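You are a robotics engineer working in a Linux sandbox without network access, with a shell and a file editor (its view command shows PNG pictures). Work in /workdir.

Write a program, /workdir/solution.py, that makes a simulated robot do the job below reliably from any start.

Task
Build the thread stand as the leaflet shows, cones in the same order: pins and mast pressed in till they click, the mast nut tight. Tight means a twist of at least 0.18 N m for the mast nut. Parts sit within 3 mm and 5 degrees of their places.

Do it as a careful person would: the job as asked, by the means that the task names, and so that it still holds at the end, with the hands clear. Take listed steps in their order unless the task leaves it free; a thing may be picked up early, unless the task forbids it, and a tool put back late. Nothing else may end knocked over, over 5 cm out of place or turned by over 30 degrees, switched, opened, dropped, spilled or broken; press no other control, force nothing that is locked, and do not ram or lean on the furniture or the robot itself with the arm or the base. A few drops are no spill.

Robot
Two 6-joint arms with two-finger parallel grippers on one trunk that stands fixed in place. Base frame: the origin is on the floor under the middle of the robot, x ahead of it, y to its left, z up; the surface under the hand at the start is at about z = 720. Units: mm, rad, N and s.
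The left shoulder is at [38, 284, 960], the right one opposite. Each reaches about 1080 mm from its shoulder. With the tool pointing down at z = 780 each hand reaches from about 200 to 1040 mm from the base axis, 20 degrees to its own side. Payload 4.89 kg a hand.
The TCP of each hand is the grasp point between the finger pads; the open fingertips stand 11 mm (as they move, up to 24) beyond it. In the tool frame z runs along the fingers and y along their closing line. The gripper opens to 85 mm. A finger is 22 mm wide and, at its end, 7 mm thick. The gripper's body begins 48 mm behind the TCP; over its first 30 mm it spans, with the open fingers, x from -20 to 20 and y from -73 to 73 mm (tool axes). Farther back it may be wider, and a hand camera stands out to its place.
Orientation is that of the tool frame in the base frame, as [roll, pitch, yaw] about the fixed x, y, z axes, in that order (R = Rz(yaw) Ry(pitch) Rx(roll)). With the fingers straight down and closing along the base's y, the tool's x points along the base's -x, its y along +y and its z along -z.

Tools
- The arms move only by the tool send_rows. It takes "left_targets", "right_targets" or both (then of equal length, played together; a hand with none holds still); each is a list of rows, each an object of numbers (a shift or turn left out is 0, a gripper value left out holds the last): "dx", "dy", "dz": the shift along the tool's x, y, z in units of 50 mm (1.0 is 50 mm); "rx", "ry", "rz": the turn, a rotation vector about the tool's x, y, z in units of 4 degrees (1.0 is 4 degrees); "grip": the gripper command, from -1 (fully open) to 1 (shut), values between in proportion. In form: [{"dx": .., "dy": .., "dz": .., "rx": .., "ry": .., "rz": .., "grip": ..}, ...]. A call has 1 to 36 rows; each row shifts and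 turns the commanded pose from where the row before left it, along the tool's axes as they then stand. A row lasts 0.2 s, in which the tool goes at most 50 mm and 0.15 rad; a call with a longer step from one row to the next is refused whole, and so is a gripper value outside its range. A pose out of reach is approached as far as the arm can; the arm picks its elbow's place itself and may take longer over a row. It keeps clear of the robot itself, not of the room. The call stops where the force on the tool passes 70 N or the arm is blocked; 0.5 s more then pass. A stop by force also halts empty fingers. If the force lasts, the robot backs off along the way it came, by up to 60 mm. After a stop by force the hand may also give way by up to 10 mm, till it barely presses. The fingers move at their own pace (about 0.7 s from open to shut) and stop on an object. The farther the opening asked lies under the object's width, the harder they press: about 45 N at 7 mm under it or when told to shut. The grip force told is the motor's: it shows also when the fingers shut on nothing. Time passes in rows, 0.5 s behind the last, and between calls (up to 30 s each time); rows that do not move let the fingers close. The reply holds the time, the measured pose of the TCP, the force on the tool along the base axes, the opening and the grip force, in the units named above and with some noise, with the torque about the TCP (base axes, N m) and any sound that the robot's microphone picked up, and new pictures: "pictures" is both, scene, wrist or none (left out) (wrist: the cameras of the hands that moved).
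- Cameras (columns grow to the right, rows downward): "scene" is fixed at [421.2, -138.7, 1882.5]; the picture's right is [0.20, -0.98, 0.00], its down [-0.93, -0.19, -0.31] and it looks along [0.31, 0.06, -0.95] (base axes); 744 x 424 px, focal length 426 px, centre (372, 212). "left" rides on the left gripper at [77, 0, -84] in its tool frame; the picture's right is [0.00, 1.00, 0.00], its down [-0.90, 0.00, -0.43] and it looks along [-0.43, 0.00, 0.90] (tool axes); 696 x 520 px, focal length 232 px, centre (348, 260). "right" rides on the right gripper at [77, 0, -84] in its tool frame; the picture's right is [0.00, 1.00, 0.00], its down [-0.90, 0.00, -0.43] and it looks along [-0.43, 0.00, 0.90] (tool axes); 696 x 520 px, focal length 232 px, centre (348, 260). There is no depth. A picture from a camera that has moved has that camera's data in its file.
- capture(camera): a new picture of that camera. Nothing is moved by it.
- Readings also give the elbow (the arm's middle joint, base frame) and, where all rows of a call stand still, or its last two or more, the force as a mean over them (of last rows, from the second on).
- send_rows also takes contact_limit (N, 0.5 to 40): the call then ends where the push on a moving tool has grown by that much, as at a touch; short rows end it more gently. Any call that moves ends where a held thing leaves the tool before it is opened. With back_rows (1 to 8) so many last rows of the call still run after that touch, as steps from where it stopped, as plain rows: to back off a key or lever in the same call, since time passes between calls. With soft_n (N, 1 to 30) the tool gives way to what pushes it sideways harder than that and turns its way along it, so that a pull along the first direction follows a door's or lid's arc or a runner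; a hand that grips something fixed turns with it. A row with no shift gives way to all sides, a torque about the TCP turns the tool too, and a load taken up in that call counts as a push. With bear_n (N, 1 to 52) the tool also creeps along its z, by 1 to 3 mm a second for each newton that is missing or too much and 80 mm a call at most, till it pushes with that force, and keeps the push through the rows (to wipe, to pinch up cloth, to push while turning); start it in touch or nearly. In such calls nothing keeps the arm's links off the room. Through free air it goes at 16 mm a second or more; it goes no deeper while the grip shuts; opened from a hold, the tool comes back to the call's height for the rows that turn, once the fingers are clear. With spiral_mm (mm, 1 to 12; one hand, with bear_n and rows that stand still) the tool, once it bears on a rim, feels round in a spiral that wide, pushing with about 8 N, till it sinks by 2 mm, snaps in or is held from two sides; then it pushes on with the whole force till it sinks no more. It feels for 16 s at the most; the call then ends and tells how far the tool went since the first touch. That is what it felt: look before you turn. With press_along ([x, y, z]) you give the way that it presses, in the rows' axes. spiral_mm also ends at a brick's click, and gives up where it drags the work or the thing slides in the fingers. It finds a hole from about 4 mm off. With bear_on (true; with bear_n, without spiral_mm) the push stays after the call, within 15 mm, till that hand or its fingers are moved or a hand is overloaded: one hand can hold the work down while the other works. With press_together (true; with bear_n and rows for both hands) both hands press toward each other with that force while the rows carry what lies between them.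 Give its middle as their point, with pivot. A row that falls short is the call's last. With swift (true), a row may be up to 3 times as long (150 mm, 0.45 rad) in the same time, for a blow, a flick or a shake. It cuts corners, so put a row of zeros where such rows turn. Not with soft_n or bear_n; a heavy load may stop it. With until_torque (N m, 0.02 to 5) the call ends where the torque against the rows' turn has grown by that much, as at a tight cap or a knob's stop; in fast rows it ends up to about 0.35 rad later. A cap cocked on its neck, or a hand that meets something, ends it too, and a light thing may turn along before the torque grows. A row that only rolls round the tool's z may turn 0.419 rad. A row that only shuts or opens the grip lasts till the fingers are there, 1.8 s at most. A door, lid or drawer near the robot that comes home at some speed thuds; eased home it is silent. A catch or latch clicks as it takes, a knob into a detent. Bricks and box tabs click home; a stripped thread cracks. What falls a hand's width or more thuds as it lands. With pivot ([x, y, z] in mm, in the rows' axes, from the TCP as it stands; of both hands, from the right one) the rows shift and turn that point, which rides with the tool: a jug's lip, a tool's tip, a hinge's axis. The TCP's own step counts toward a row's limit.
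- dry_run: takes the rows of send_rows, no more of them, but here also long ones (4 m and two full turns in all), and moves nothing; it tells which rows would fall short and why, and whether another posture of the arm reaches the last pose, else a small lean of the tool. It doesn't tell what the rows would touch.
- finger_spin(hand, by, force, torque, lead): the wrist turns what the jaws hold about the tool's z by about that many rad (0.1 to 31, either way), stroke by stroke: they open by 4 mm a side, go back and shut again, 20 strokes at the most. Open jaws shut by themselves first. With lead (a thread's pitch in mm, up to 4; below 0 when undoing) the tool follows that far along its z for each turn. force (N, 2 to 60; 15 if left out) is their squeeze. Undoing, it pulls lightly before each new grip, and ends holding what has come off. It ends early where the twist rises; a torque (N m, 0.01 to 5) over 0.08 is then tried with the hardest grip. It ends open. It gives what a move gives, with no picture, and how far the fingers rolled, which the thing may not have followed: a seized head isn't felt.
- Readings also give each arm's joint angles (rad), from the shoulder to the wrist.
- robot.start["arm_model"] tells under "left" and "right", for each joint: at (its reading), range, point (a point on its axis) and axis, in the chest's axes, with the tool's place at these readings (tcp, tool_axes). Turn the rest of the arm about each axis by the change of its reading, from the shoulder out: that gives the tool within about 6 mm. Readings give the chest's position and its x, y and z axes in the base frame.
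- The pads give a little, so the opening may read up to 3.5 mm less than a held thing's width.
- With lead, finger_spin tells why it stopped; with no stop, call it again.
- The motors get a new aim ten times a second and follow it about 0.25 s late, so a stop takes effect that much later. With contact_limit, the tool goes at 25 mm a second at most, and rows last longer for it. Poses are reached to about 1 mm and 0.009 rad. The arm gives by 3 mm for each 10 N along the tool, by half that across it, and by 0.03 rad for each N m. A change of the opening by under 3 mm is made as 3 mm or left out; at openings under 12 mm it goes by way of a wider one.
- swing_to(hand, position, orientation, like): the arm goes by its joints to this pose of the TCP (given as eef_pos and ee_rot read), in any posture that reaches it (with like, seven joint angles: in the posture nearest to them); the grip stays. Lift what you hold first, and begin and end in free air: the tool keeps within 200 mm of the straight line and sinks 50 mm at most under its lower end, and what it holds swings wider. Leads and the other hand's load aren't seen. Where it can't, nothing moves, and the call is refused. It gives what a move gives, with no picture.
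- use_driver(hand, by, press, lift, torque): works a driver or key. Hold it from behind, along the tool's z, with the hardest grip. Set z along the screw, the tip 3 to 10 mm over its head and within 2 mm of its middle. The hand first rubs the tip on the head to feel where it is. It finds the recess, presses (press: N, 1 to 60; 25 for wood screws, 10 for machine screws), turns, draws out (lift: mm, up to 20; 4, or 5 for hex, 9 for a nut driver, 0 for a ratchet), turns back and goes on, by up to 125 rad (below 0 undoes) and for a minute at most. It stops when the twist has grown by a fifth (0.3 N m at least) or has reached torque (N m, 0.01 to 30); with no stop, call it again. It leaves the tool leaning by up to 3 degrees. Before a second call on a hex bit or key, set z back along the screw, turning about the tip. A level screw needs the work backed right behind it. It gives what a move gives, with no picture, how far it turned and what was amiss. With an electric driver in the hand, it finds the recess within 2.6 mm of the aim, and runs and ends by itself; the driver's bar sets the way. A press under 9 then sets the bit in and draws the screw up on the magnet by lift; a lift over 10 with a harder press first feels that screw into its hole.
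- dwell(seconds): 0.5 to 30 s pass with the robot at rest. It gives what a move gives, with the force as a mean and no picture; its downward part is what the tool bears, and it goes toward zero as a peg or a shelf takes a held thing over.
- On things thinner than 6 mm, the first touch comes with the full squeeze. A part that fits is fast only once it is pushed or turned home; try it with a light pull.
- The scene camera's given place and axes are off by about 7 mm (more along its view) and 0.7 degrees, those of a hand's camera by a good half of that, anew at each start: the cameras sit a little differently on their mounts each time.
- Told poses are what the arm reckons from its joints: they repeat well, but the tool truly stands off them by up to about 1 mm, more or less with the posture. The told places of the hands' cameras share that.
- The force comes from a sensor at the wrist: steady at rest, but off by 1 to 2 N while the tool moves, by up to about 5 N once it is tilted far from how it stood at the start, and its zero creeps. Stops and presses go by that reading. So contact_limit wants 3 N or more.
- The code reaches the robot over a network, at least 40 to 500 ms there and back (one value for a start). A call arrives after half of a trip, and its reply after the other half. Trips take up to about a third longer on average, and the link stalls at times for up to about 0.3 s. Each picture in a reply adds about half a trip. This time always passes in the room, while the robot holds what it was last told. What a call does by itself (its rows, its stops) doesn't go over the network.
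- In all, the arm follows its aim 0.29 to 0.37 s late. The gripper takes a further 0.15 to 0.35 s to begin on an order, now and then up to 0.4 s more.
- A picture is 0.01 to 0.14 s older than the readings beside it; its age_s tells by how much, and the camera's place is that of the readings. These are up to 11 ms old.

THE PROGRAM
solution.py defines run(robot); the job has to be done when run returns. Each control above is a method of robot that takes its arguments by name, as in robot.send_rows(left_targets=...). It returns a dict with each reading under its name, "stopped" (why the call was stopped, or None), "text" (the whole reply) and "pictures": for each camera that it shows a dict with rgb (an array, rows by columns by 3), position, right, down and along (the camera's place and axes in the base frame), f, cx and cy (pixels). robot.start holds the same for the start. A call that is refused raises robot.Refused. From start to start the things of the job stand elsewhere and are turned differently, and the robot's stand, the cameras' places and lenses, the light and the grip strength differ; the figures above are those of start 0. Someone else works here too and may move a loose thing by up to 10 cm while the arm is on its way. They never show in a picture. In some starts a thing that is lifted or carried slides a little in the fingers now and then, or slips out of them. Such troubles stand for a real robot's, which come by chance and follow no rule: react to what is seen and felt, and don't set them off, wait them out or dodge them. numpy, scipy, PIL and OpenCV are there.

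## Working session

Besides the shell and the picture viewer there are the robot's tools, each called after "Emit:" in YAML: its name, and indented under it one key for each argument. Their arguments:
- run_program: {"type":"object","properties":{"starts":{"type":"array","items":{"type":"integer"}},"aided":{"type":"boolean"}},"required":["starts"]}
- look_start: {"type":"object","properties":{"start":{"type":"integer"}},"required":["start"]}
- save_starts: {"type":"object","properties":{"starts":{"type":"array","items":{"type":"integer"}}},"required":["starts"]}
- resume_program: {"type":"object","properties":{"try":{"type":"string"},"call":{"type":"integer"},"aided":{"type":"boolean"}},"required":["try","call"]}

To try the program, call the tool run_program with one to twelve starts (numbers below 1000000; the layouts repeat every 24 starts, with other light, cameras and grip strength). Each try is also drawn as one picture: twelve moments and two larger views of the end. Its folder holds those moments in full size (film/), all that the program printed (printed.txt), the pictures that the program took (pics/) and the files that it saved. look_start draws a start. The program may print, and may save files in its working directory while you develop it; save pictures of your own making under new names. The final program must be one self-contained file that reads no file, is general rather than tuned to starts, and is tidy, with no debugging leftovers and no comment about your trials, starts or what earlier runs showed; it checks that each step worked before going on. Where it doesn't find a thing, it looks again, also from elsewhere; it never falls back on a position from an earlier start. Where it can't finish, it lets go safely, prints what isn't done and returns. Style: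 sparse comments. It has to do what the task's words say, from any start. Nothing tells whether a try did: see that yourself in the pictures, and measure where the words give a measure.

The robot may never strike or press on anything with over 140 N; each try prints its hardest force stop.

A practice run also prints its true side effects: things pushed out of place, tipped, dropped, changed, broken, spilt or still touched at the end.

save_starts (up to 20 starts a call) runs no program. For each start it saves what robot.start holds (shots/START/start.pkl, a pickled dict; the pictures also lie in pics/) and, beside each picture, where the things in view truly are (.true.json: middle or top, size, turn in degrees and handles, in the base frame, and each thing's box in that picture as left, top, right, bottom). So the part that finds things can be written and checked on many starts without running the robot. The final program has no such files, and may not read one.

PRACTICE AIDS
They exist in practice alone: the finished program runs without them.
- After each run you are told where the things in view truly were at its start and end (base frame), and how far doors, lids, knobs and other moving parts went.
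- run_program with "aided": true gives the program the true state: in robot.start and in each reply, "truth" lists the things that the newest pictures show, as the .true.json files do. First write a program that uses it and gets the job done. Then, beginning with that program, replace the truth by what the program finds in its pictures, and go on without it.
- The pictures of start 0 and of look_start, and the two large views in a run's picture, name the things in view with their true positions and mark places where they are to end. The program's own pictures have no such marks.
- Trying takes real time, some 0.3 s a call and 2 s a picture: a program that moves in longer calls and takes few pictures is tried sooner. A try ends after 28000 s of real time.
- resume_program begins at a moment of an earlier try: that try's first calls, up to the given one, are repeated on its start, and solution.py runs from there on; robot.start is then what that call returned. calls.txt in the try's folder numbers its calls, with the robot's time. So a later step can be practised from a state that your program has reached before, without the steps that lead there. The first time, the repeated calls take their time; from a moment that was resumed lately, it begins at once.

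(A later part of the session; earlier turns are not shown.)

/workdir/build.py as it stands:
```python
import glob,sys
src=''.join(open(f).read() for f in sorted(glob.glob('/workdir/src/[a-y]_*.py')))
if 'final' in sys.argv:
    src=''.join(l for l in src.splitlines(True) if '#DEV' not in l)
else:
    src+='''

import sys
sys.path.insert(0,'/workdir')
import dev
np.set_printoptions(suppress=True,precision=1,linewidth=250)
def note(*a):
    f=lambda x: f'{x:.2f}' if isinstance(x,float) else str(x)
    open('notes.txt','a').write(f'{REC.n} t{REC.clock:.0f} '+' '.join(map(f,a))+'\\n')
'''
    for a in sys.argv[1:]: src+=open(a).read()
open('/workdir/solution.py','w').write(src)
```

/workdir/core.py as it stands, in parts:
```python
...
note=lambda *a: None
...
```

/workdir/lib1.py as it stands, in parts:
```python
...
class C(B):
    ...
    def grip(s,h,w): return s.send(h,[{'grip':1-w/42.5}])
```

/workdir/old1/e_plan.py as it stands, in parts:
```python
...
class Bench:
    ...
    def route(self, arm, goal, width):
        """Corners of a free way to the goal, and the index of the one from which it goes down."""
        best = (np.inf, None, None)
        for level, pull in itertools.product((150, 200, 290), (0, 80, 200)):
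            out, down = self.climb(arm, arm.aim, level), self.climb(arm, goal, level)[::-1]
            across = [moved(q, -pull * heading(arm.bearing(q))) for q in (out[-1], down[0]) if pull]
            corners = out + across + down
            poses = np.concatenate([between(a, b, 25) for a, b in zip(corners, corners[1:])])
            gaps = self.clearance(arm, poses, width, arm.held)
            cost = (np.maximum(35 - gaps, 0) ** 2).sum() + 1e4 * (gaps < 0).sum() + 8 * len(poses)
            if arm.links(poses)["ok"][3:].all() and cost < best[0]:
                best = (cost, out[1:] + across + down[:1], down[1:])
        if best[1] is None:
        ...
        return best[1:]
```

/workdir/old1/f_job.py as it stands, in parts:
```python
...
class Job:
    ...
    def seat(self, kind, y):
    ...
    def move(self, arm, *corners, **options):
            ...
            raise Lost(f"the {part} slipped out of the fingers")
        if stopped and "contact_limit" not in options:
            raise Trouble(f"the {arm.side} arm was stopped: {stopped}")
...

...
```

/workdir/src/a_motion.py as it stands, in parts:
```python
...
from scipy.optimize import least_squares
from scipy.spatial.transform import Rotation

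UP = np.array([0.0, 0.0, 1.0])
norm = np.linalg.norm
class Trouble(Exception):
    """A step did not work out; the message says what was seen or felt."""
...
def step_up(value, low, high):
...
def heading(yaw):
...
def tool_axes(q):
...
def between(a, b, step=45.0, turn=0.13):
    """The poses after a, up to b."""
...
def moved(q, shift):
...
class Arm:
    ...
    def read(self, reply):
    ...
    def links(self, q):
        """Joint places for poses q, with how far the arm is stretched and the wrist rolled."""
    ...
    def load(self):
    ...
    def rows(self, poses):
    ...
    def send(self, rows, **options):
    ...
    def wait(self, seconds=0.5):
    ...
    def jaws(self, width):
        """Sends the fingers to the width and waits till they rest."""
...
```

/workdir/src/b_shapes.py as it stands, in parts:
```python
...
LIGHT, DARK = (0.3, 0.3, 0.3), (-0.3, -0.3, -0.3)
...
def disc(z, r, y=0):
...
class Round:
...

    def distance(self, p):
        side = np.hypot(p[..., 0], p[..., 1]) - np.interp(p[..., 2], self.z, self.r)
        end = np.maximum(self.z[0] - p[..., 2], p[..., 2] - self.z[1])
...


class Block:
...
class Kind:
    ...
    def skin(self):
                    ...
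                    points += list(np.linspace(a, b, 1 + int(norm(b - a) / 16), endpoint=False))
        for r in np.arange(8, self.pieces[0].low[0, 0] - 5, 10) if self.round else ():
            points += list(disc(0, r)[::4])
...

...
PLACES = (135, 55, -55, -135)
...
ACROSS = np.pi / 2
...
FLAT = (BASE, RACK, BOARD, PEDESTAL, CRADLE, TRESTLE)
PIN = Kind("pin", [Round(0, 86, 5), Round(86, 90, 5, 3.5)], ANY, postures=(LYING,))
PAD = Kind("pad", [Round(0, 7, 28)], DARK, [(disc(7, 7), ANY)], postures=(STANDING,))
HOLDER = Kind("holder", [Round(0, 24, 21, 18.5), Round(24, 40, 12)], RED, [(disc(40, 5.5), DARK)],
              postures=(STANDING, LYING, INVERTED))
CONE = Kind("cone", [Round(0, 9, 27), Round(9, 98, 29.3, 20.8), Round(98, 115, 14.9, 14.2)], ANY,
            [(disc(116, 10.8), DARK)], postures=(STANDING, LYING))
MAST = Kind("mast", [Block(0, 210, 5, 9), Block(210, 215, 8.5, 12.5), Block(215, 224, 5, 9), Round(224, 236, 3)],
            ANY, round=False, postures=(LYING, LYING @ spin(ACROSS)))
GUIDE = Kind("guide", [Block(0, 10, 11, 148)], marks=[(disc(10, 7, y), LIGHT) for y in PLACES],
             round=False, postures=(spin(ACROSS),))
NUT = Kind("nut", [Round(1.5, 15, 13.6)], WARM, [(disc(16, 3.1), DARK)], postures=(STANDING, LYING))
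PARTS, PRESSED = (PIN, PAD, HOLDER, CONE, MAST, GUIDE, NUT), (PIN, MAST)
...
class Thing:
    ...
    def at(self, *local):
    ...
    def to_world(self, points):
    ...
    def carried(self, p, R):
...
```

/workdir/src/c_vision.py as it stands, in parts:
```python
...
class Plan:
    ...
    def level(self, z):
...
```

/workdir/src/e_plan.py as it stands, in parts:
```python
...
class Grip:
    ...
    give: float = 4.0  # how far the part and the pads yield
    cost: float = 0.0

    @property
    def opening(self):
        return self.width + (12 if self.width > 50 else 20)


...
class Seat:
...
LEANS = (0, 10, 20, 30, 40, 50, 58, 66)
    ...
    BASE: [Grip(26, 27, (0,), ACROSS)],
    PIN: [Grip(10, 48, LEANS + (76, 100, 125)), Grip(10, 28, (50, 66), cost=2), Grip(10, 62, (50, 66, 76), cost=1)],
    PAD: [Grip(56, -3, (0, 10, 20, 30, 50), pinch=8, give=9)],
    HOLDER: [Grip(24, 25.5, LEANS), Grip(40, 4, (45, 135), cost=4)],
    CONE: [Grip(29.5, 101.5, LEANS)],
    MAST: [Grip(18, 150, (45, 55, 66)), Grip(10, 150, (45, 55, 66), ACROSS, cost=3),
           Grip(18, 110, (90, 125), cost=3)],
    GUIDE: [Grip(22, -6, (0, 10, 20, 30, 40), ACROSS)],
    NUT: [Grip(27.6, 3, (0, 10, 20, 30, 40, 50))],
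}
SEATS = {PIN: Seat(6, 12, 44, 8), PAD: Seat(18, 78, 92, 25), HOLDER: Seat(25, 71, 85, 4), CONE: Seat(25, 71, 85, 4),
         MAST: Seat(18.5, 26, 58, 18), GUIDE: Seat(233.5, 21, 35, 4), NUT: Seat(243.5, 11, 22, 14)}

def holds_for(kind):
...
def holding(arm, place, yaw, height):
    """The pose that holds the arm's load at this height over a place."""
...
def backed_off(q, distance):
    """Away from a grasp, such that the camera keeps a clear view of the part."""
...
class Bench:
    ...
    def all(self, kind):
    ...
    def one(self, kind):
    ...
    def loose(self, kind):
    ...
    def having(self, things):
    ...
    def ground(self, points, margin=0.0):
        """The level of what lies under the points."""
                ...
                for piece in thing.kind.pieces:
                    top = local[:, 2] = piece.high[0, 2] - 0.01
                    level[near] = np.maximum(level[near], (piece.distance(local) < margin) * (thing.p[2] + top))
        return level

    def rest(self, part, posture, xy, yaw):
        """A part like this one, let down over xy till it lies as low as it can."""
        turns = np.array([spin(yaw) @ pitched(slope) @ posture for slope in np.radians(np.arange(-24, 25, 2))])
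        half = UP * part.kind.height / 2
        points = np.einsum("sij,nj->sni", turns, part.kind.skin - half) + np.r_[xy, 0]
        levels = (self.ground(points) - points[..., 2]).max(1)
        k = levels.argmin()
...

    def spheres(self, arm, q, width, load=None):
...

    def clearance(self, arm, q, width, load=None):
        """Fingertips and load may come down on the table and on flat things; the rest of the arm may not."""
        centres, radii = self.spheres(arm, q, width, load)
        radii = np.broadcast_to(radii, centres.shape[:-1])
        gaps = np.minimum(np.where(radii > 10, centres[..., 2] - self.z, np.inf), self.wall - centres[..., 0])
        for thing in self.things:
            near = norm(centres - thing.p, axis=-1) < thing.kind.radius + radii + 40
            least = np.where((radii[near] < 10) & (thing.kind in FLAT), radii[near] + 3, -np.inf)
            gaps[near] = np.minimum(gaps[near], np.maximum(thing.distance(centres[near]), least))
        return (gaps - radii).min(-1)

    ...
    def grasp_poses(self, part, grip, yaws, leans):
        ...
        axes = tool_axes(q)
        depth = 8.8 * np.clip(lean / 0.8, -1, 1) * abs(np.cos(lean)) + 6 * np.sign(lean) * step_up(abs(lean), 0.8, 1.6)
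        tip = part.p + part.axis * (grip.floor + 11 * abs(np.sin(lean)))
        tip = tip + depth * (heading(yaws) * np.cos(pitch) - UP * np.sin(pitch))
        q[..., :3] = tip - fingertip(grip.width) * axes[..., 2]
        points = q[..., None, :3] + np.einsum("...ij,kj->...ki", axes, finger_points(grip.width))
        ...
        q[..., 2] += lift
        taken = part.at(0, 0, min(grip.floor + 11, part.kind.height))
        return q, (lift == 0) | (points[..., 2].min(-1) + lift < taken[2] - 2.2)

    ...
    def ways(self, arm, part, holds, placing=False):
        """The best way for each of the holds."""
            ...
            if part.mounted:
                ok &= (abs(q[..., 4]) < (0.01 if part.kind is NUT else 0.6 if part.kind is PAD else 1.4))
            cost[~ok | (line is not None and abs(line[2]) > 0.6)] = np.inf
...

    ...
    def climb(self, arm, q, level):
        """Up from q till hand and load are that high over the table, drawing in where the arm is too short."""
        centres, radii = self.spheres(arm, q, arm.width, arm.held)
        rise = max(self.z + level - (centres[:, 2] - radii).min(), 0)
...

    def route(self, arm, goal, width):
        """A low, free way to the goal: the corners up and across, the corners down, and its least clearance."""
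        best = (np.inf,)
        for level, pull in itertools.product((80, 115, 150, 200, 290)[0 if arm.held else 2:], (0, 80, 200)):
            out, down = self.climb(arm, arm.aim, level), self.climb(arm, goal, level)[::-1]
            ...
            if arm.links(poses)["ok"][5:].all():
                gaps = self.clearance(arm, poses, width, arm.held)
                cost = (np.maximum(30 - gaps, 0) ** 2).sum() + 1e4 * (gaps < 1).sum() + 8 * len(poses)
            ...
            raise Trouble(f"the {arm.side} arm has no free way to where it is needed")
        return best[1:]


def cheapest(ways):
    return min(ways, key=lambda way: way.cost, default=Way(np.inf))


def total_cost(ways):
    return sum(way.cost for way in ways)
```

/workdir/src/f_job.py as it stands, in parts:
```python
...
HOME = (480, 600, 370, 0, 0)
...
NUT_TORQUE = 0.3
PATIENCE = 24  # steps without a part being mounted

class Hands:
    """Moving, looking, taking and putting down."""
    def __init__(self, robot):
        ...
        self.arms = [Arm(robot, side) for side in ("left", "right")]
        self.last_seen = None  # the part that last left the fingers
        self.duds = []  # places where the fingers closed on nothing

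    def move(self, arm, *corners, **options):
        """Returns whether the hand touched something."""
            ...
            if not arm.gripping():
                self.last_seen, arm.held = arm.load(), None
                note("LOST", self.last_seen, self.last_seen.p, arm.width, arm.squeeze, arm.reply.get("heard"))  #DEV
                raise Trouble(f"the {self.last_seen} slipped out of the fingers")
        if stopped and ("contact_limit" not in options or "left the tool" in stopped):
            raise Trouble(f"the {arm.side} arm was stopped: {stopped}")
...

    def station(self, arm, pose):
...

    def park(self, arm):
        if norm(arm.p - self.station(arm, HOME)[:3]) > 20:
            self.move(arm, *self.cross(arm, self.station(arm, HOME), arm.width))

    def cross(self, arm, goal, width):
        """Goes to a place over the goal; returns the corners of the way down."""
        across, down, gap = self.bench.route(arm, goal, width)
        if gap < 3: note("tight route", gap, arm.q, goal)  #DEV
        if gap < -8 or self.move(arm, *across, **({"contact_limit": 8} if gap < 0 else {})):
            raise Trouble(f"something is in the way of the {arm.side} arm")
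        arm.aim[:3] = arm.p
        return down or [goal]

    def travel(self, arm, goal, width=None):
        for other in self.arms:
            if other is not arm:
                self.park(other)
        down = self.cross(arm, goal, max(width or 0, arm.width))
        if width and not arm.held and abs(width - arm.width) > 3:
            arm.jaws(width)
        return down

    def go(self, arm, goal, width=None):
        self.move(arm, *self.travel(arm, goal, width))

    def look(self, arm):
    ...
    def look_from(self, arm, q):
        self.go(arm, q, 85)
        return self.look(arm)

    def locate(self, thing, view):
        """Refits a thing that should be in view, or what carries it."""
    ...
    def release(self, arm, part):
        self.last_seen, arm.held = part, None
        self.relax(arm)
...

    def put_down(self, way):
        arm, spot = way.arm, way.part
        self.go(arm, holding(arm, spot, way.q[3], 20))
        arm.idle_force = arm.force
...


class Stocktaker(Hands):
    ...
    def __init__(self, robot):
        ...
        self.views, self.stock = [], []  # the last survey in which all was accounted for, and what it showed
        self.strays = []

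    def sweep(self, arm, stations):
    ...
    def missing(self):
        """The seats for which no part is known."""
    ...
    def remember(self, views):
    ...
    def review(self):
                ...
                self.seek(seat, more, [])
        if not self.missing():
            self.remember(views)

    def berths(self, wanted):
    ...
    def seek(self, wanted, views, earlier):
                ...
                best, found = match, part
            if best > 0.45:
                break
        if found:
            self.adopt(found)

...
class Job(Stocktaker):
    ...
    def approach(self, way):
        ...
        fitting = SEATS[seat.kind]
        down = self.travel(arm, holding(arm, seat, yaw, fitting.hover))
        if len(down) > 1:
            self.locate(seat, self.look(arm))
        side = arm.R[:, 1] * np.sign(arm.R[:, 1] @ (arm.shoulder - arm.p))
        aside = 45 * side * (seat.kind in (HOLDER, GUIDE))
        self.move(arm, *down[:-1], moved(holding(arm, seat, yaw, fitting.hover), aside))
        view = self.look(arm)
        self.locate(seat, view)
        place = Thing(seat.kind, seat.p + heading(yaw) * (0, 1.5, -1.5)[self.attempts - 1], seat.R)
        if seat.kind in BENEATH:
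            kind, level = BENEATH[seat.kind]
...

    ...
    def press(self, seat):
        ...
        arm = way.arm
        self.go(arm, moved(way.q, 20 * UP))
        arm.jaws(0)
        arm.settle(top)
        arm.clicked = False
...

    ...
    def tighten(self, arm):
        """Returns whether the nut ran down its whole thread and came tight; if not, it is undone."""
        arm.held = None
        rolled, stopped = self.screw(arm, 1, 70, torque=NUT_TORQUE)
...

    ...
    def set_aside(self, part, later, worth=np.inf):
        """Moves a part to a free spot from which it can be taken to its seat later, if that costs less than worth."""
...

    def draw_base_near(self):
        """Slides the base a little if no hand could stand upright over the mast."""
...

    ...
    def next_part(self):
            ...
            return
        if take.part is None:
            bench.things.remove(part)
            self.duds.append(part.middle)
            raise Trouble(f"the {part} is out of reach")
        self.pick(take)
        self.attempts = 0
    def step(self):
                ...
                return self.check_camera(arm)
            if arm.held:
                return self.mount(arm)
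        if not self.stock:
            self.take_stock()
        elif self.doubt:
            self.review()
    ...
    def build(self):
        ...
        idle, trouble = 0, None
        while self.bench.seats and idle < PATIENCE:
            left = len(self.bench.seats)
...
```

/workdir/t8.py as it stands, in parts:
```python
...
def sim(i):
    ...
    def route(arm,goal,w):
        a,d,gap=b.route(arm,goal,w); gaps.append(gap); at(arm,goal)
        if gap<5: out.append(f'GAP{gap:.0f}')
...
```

```bash
cd /workdir && cp -r src old2 && python - <<'EOF'
def edit(f,*pairs):
    s=open(f).read()
    for a,b in pairs:
        assert s.count(a)==1,(f,a,s.count(a))
        s=s.replace(a,b)
    open(f,'w').write(s)
edit('src/a_motion.py',("from scipy.spatial.transform","from scipy.sparse import coo_matrix\nfrom scipy.sparse.csgraph import dijkstra\nfrom scipy.spatial.transform"))
edit('src/b_shapes.py',
("""    def distance(self, p):
        side = np.hypot(p[..., 0], p[..., 1]) - np.interp""","""    def beside(self, p):
        return np.hypot(p[..., 0], p[..., 1]) - self.r[1]

    def distance(self, p):
        side = np.hypot(p[..., 0], p[..., 1]) - np.interp"""),
("""    def distance(self, p):
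        d = abs(p - self.middle) - self.half""","""    def beside(self, p):
        return (abs(p) - self.half)[..., :2].max(-1)

    def distance(self, p):
        d = abs(p - self.middle) - self.half"""),
("np.arange(8, self.pieces[0]","np.arange(7, self.pieces[0]"),
("""GUIDE = Kind("guide", [Block(0, 10, 11, 148)], marks=[(disc(10, 7, y), LIGHT) for y in PLACES],""",
 """GUIDE = Kind("guide", [Block(0, 10, 11, 148)], marks=[(disc(10, 7, y), LIGHT) for y in PLACES],"""))
edit('src/e_plan.py',
("""    cost: float = 0.0

    @property""","""    cost: float = 0.0
    shift: float = 0.0  # off the middle of a bar

    @property"""),
("""    PIN: [Grip(10, 48, LEANS + (76, 100, 125)), Grip(10, 28, (50, 66), cost=2), Grip(10, 62, (50, 66, 76), cost=1)],""",
"""    PIN: [Grip(10, 48, LEANS + (76, 100, 125)), Grip(10, 28, (50, 66, 90), cost=2),
          Grip(10, 66, (50, 66, 90), cost=2), Grip(10, 0, (90, 125), cost=4)],"""),
("""    HOLDER: [Grip(24, 25.5, LEANS), Grip(40, 4, (45, 135), cost=4)],
    CONE: [Grip(29.5, 101.5, LEANS)],""","""    HOLDER: [Grip(24, 25.5, LEANS), Grip(40, 4, (45, 60, 90, 135), cost=4)],
    CONE: [Grip(29.5, 101.5, LEANS), Grip(49, 55, (50, 66, 90, 120), give=6, cost=4)],"""),
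("""           Grip(18, 110, (90, 125), cost=3)],
    GUIDE: [Grip(22, -6, (0, 10, 20, 30, 40), ACROSS)],
    NUT: [Grip(27.6, 3, (0, 10, 20, 30, 40, 50))],""","""           Grip(18, 110, (90, 125), cost=3), Grip(18, 170, (90, 125), cost=6), Grip(18, 30, (55, 90), cost=6)],
    GUIDE: [Grip(22, -6, (0, 10, 20, 30, 40), ACROSS),
            *[Grip(22, -6, (0, 30), ACROSS, cost=6, shift=y) for y in (-130, -70, 70, 130)]],
    NUT: [Grip(27.6, 3, (0, 10, 20, 30, 40, 50)), Grip(27.6, -3, (90,), cost=3)],"""),
("HOLDER: Seat(25, 71, 85, 4), CONE: Seat(25, 71, 85, 4),\n         MAST","HOLDER: Seat(25, 71, 85, 16),\n         CONE: Seat(25, 71, 85, 16), MAST"),
("""                    top = local[:, 2] = piece.high[0, 2] - 0.01
                    level[near] = np.maximum(level[near], (piece.distance(local) < margin) * (thing.p[2] + top))""",
"""                    top = thing.p[2] + piece.high[0, 2]
                    level[near] = np.maximum(level[near], (piece.beside(local) < margin) * top)"""),
("np.radians(np.arange(-24, 25, 2))])","np.radians(np.arange(-24, 24.1, 0.5))])"),
("levels = (self.ground(points) - points","levels = (self.ground(points, -3) - points"),
("""    def clearance(self, arm, q, width, load=None):
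        \"\"\"Fingertips and load may come down on the table and on flat things; the rest of the arm may not.\"\"\"
        centres, radii = self.spheres(arm, q, width, load)
        radii = np.broadcast_to(radii, centres.shape[:-1])
        gaps = np.minimum(np.where(radii > 10, centres[..., 2] - self.z, np.inf), self.wall - centres[..., 0])
        for thing in self.things:
            near = norm(centres - thing.p, axis=-1) < thing.kind.radius + radii + 40
            least = np.where((radii[near] < 10) & (thing.kind in FLAT), radii[near] + 3, -np.inf)
""","""    def clearance(self, arm, q, width, load=None):
        \"\"\"Empty fingertips may come down on the table and on flat things; the rest of the arm may not.\"\"\"
        centres, radii = self.spheres(arm, q, width, load)
        radii = np.broadcast_to(radii, centres.shape[:-1])
        tips = (radii < 10) & (load is None)
        gaps = np.minimum(np.where(tips, np.inf, centres[..., 2] - self.z), self.wall - centres[..., 0])
        for thing in self.things:
            near = ((centres - thing.p) ** 2).sum(-1) < (thing.kind.radius + radii + 40) ** 2
            least = np.where(tips[near] & (thing.kind in FLAT), radii[near] + 3, -np.inf)
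"""),
("""        depth = 8.8 * np.clip(lean / 0.8, -1, 1) * abs(np.cos(lean)) + 6 * np.sign(lean) * step_up(abs(lean), 0.8, 1.6)
        tip = part.p + part.axis * (grip.floor + 11 * abs(np.sin(lean)))
""","""        depth = 8.8 * np.clip(lean / 0.8, -1, 1) * abs(np.cos(lean))
        depth += np.clip(grip.width / 3, 6, 13) * np.sign(lean) * step_up(abs(lean), 0.8, 1.6)
        tip = part.at(0, grip.shift, 0) + part.axis * (grip.floor + 11 * abs(np.sin(lean)))
"""),
("taken = part.at(0, 0, min(","taken = part.at(0, grip.shift, min("),
("""                ok &= (abs(q[..., 4]) < (0.01 if part.kind is NUT else 0.6 if part.kind is PAD else 1.4))""",
"""                ok &= (abs(q[..., 4]) < {NUT: 0.01, PAD: 0.6}.get(part.kind, 1.4)) & (grip.shift == 0)"""),
("centres, radii = self.spheres(arm, q, arm.width, arm.held)","centres, radii = self.spheres(arm, q, arm.width)"),
("""        \"\"\"Up from q till hand and load are that high""","""        \"\"\"Up from q till the hand is that high"""),
("""        \"\"\"A low, free way to the goal: the corners""","""        \"\"\"A free way for an empty hand: the corners"""),
("(80, 115, 150, 200, 290)[0 if arm.held else 2:]","(150, 200, 290)"),
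("gaps = self.clearance(arm, poses, width, arm.held)","gaps = self.clearance(arm, poses, width)"),
("""        return best[1:]

""","""        return best[1:]

    def low_route(self, arm, goal, cell=25.0):
        \"\"\"The corners of a way that keeps the load low and clear of everything, and its least clearance.\"\"\"
        rise = round((goal[2] - arm.aim[2]) / cell)
        line = np.r_[[arm.aim], between(arm.aim, moved(goal, -UP * rise * cell), cell, 0.12)]
        aside = heading(np.arctan2(*(goal - arm.aim)[1::-1]) + np.pi / 2)
        floors = list(range(min(rise, 0) - 4, max(rise, 0) + 8))
        q = line[:, None, None] + [[np.r_[cell * (j * aside + k * UP), 0, 0] for k in floors] for j in range(-7, 8)]
        heights = q[..., 2] + (tool_axes(q)[..., 2, :] @ arm.held.to_world(arm.held.kind.skin).T).min(-1) - self.z
        gaps, open_ = np.full(heights.shape, -99.0), arm.links(q)["ok"] & (heights > 0)
        gaps[open_] = self.clearance(arm, q[open_], arm.width, arm.held)
        cost = 1 + abs(heights) / 40 + (np.maximum(30 - gaps, 0) / 6) ** 2 + 500 * (gaps < 6)
        nodes = cheapest_path(q * [1, 1, 1, 200, 200], cost, (0, 7, floors.index(0)), (len(line) - 1, 7, floors.index(rise)))
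        return q[nodes][1:], gaps[nodes][1:-1].min(initial=np.inf)


def cheapest_path(points, cost, start, goal):
    \"\"\"The indices of the path through a lattice that costs least, at this cost per length.\"\"\"
    cells, edges = np.indices(cost.shape).reshape(3, -1).T, []
    for step in itertools.product((-1, 0, 1), repeat=3):
        a = cells[((cells + step >= 0) & (cells + step < cost.shape)).all(1)]
        a, b = tuple(a.T), tuple((a + step).T)
        edges.append([(norm(points[a] - points[b], axis=1) + 0.1) * (cost[a] + cost[b]),
                      np.ravel_multi_index(a, cost.shape), np.ravel_multi_index(b, cost.shape)])
    weights, a, b = (np.concatenate(column) for column in zip(*edges))
    onward = dijkstra(coo_matrix((weights, (a, b))), indices=np.ravel_multi_index(goal, cost.shape),
                      return_predecessors=True)[1]
    path = [np.ravel_multi_index(start, cost.shape)]
    while onward[path[-1]] >= 0:
        path.append(onward[path[-1]])
    return np.unravel_index(path, cost.shape)

"""))
edit('src/f_job.py',
("""        if stopped and ("contact_limit" not in options or "left the tool" in stopped):""","""        if stopped and "contact_limit" not in options:"""),
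("""    def park(self, arm):
        if norm(arm.p - self.station(arm, HOME)[:3]) > 20:
            self.move(arm, *self.cross(arm, self.station(arm, HOME), arm.width))

    def cross(self, arm, goal, width):
        \"\"\"Goes to a place over the goal; returns the corners of the way down.\"\"\"
        across, down, gap = self.bench.route(arm, goal, width)
        if gap < 3: note("tight route", gap, arm.q, goal)  #DEV
        if gap < -8 or self.move(arm, *across, **({"contact_limit": 8} if gap < 0 else {})):
            raise Trouble(f"something is in the way of the {arm.side} arm")
        arm.aim[:3] = arm.p
        return down or [goal]

    def travel(self, arm, goal, width=None):
        for other in self.arms:
            if other is not arm:
                self.park(other)
        down = self.cross(arm, goal, max(width or 0, arm.width))
        if width and not arm.held and abs(width - arm.width) > 3:
            arm.jaws(width)
        return down

    def go(self, arm, goal, width=None):
        self.move(arm, *self.travel(arm, goal, width))
""","""    def park(self, *arms):
        for arm in arms:
            if norm(arm.p - self.station(arm, HOME)[:3]) > 20:
                across, down, gap = self.bench.route(arm, self.station(arm, HOME), arm.width)
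                self.cross(arm, across + down, gap)

    def cross(self, arm, corners, gap, **options):
        \"\"\"Follows a planned way, feeling along it if it is tight.\"\"\"
        if gap < 3: note("tight route", gap, arm.q, corners[-1])  #DEV
        if gap < -8 or self.move(arm, *corners, **options, **({"contact_limit": 8} if gap < 0 else {})):
            raise Trouble(f"something is in the way of the {arm.side} arm")
        arm.aim[:3] = arm.p

    def travel(self, arm, goal, width):
        \"\"\"Takes an empty hand to a place over the goal; returns the corners of the way down.\"\"\"
        self.park(*[other for other in self.arms if other is not arm])
        across, down, gap = self.bench.route(arm, goal, max(width, arm.width))
        self.cross(arm, across, gap)
        if abs(width - arm.width) > 3:
            arm.jaws(width)
        return down or [goal]

    def go(self, arm, goal, width=85):
        self.move(arm, *self.travel(arm, goal, width))

    def carry(self, arm, goal):
        self.cross(arm, *self.bench.low_route(arm, goal), step=26)
"""),
("self.go(arm, q, 85)","self.go(arm, q)"),
("self.go(arm, holding(arm, spot, way.q[3], 20))","self.carry(arm, holding(arm, spot, way.q[3], 25))"),
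("""        down = self.travel(arm, holding(arm, seat, yaw, fitting.hover))
        if len(down) > 1:
            self.locate(seat, self.look(arm))
        side = arm.R[:, 1] * np.sign(arm.R[:, 1] @ (arm.shoulder - arm.p))
        aside = 45 * side * (seat.kind in (HOLDER, GUIDE))
        self.move(arm, *down[:-1], moved(holding(arm, seat, yaw, fitting.hover), aside))
        view = self.look(arm)
        self.locate(seat, view)
        place = Thing(seat.kind, seat.p + heading(yaw) * (0, 1.5, -1.5)[self.attempts - 1], seat.R)
""","""        side = heading(yaw + np.pi / 2)
        aside = 45 * side * np.sign(side @ (arm.shoulder - seat.p)) * (seat.kind in (HOLDER, GUIDE))
        self.carry(arm, moved(holding(arm, seat, yaw, fitting.hover), aside))
        view = self.look(arm)
        self.locate(seat, view)
        nudge = (0, 1, -1)[self.attempts - 1] * (4 if seat.kind in PRESSED else 1.5)
        place = Thing(seat.kind, seat.p + heading(yaw) * nudge, seat.R)
"""),
("""        self.go(arm, moved(way.q, 20 * UP))
        arm.jaws(0)
""","""        self.go(arm, moved(way.q, 20 * UP), 0)
"""),
("""            if best > 0.45:
                break
""","""            if best > 0.45:
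                break
            self.duds.append(near[0].middle)
"""),
("""        if not self.missing():
            self.remember(views)
""","""        self.futile = self.futile + 1 if self.missing() else 0
        if not self.missing():
            self.remember(views)
"""),
("""        self.strays = []
""","""        self.strays, self.futile = [], 0  # parts found again, and searches in a row that left one missing
"""),
("""    def draw_base_near(self):""","""    def make_room(self, part):
        \"\"\"Moves the loose part that is most in the way of taking this one.\"\"\"
        bench = self.bench
        others = [t for kind in PARTS for t in bench.loose(kind) if t is not part]
        cleared = bench.having([t for t in bench.things if t not in others])
        way = cheapest(w for arm in self.arms for w in cleared.ways(arm, part, holds_for(part.kind)))
        if way.cost == np.inf or not others:
            return False
        path = np.stack([way.q, backed_off(way.q, 70)])
        other = min(others, key=lambda t: bench.having([t]).clearance(way.arm, path, way.hold[0].opening).min())
        note("make room", other)  #DEV
        return self.set_aside(other, bench)

    def draw_base_near(self):"""),
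("""        if take.part is None:
            bench.things.remove(part)
""","""        if take.part is None:
            if self.make_room(part):
                return
            bench.things.remove(part)
"""),
("while self.bench.seats and idle < PATIENCE:","while self.bench.seats and idle < PATIENCE and self.futile < SEARCHES:"),
("PATIENCE = 24  # steps without a part being mounted","PATIENCE, SEARCHES = 30, 4  # steps without a part being mounted, and searches in vain"),
("""        self.last_seen = None  # the part that last left the fingers
""",""),
("""                self.last_seen, arm.held = arm.load(), None
                note("LOST", self.last_seen, self.last_seen.p, arm.width, arm.squeeze, arm.reply.get("heard"))  #DEV
                raise Trouble(f"the {self.last_seen} slipped out of the fingers")""","""                lost, arm.held = arm.load(), None
                note("LOST", lost, lost.p, arm.width, arm.squeeze, arm.reply.get("heard"))  #DEV
                raise Trouble(f"the {lost} slipped out of the fingers")"""),
("self.last_seen, arm.held = part, None","arm.held = None"),
("self.duds = []  # places where the fingers closed on nothing","self.duds = []  # places where a part was sought or gripped in vain"),
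)
s=open('t8.py').read()
s=s.replace("        a,d,gap=b.route(arm,goal,w); gaps.append(gap); at(arm,goal)","""        if arm.held:
            t=time.time(); c,gap=b.low_route(arm,goal); h=[arm.held.carried(q[:3],tool_axes(q)).to_world(arm.held.kind.skin)[:,2].min()-b.z for q in c]
            out.append(f'(n{len(c)} h{np.median(h):.0f}-{max(h):.0f} g{gap:.0f} {time.time()-t:.0f}s)')
        else: a,d,gap=b.route(arm,goal,w)
        gaps.append(gap); at(arm,goal)""").replace("Pool(8)","Pool(2)")
open('t8.py','w').write(s)
EOF
OMP_NUM_THREADS=1 python t8.py 0 23 2 13
```

```text
 0 (n10 h50-75 g27 0s) pir0/1 (n16 h50-75 g26 0s) pir0/1 (n12 h50-75 g29 0s) pir0/1 (n13 h50-75 g25 0s) pir20/2 (n11 h63-136 g33 0s) par0/5 (n18 h62-135 g30 0s) par0/5 (n13 h63-135 g26 0s) par0/5 (n13 h62-135 g29 0s) par0/5 (n11 h44-136 g28 0s) hol0/0 (n9 h68-136 g27 0s) hor0/0 (n13 h62-135 g29 0s) hor10/1 (n13 h43-136 g30 0s) hor40/6 (n6 h100-113 g16 0s) col0/0 (n20 h43-135 g25 1s) col0/0 (n21 h42-135 g29 1s) col30/2 (n19 h42-135 g29 0s) col30/2 (n16 h46-77 g17 1s) mar45/3 (n11 h188-292 g25 0s) gur0/2 (n25 h44-266 g22 0s) nur0/0 16s gap16
23 DRAG (n9 h65-68 g27 0s) [guide>[ 631. -130.] 5] (n9 h50-75 g29 0s) pir20/2 (n13 h50-75 g31 0s) pir-10/2 (n21 h50-75 g30 0s) pir10/2 (n20 h50-75 g25 0s) pir20/2 (n8 h98-136 g36 0s) par0/5 (n14 h62-135 g33 0s) par0/5 (n15 h62-135 g28 0s) par0/5 (n21 h61-135 g28 0s) par10/6 (n13 h43-136 g27 0s) hol0/0 (n9 h67-136 g28 0s) hor0/0 (n12 h64-135 g27 0s) hol0/0 (n11 h65-136 g26 0s) hol40/3 (n11 h65-136 g29 0s) col10/1 (n10 h54-112 g15 0s) col10/1 (n23 h42-135 g29 1s) col20/1 (n22 h42-135 g26 1s) col30/2 (n20 h35-76 g17 1s) mar45/3 (n20 h169-269 g17 1s) gur10/1 (n25 h44-266 g22 0s) nur0/1 16s gap15
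 2 (n20 h45-45 g26 0s) [nut>[566.  40.] 0] (n12 h50-75 g28 0s) pir0/1 (n14 h50-75 g32 0s) pir0/1 (n16 h50-75 g25 0s) pir10/2 (n24 h50-75 g24 0s) pir20/2 (n11 h63-136 g33 0s) par0/5 (n10 h62-135 g28 0s) par0/5 (n18 h62-135 g29 0s) par10/6 (n17 h62-135 g31 0s) pal20/6 (n6 h100-137 g30 0s) hol0/0 (n16 h63-136 g28 0s) hol0/0 (n12 h44-135 g30 0s) hol0/0 (n22 h53-135 g33 0s) hol0/0 (n16 h43-135 g29 0s) col0/0 (n15 h43-136 g27 0s) col20/1 (n20 h42-135 g27 1s) col30/2 (n11 h44-112 g15 0s) col40/3 (n21 h47-77 g19 1s) mar45/3 (n11 h190-268 g10 0s) gul10/3 (n11 h167-266 g22 0s) nul0/0 22s gap10
13 (n10 h50-75 g32 0s) pir0/1 (n18 h50-75 g26 0s) pir0/1 (n13 h50-75 g27 0s) pir0/1 (n14 h50-75 g24 0s) pir20/2 (n7 h110-136 g32 0s) par0/5 (n21 h61-135 g26 0s) par0/5 (n15 h62-135 g26 0s) par0/5 (n14 h62-135 g24 0s) par0/5 (n7 h89-113 g15 0s) hol0/0 (n17 h44-136 g26 0s) hol0/1 (n7 h89-113 g15 0s) hor10/1 (n18 h64-136 g28 0s) hol20/1 (n15 h43-136 g28 0s) col-10/1 (n24 h44-135 g28 1s) col20/1 (n14 h43-135 g29 1s) cor30/2 (n11 h44-136 g25 0s) cor50/6 (n18 h49-76 g16 1s) mar45/3 (n11 h190-293 g22 0s) gur0/2 (n11 h168-266 g22 0s) nur0/0 15s gap15
```

```bash
cd /workdir && cat > x_inject.py <<'EOF'
import os, random
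START=int(os.getcwd().split('start')[-1]); RNG=random.Random(START)
PLANS=[({PIN:.75},15),({PAD:.5,HOLDER:.7},7),({CONE:.5,MAST:1,GUIDE:1,NUT:1},0)]
ODDS,STOP=PLANS[START%3]; LIMIT=2100
_carry=Hands.carry; LAST=[None]
def carry(self,arm,goal):
    key=len(self.bench.seats)
    if RNG.random()<ODDS.get(arm.held.kind,0)*(1 if key!=LAST[0] else .15):
        LAST[0]=key
        corners=[arm.aim,*self.bench.low_route(arm,goal)[0]]
        poses=np.concatenate([between(a,b,26) for a,b in zip(corners,corners[1:])])[:36]
        k=RNG.randrange(max(len(poses)-2,1)); rows=arm.rows(poses[:k+4]); rows[k]['grip']=1-(arm.hold[0].width+6)/42.5
        note('INJECT',arm.held,arm.held.carried(poses[min(k+1,len(poses)-1),:3],tool_axes(poses[min(k+1,len(poses)-1)])).p)
        arm.send(rows); arm.wait(1); arm.shut_width=99
        self.move(arm,arm.aim)
    _carry(self,arm,goal)
Hands.carry=carry
_step=Job.step
class Done(Exception): pass
def step(self):
    if len(self.bench.seats)<=STOP and STOP or REC.clock>LIMIT: raise Done
    _step(self)
Job.step=step
_run=run
def run(robot):
    try: _run(robot)
    except Done: print('stopped')
EOF
python build.py x_inject.py
```

```text
(no output)
```

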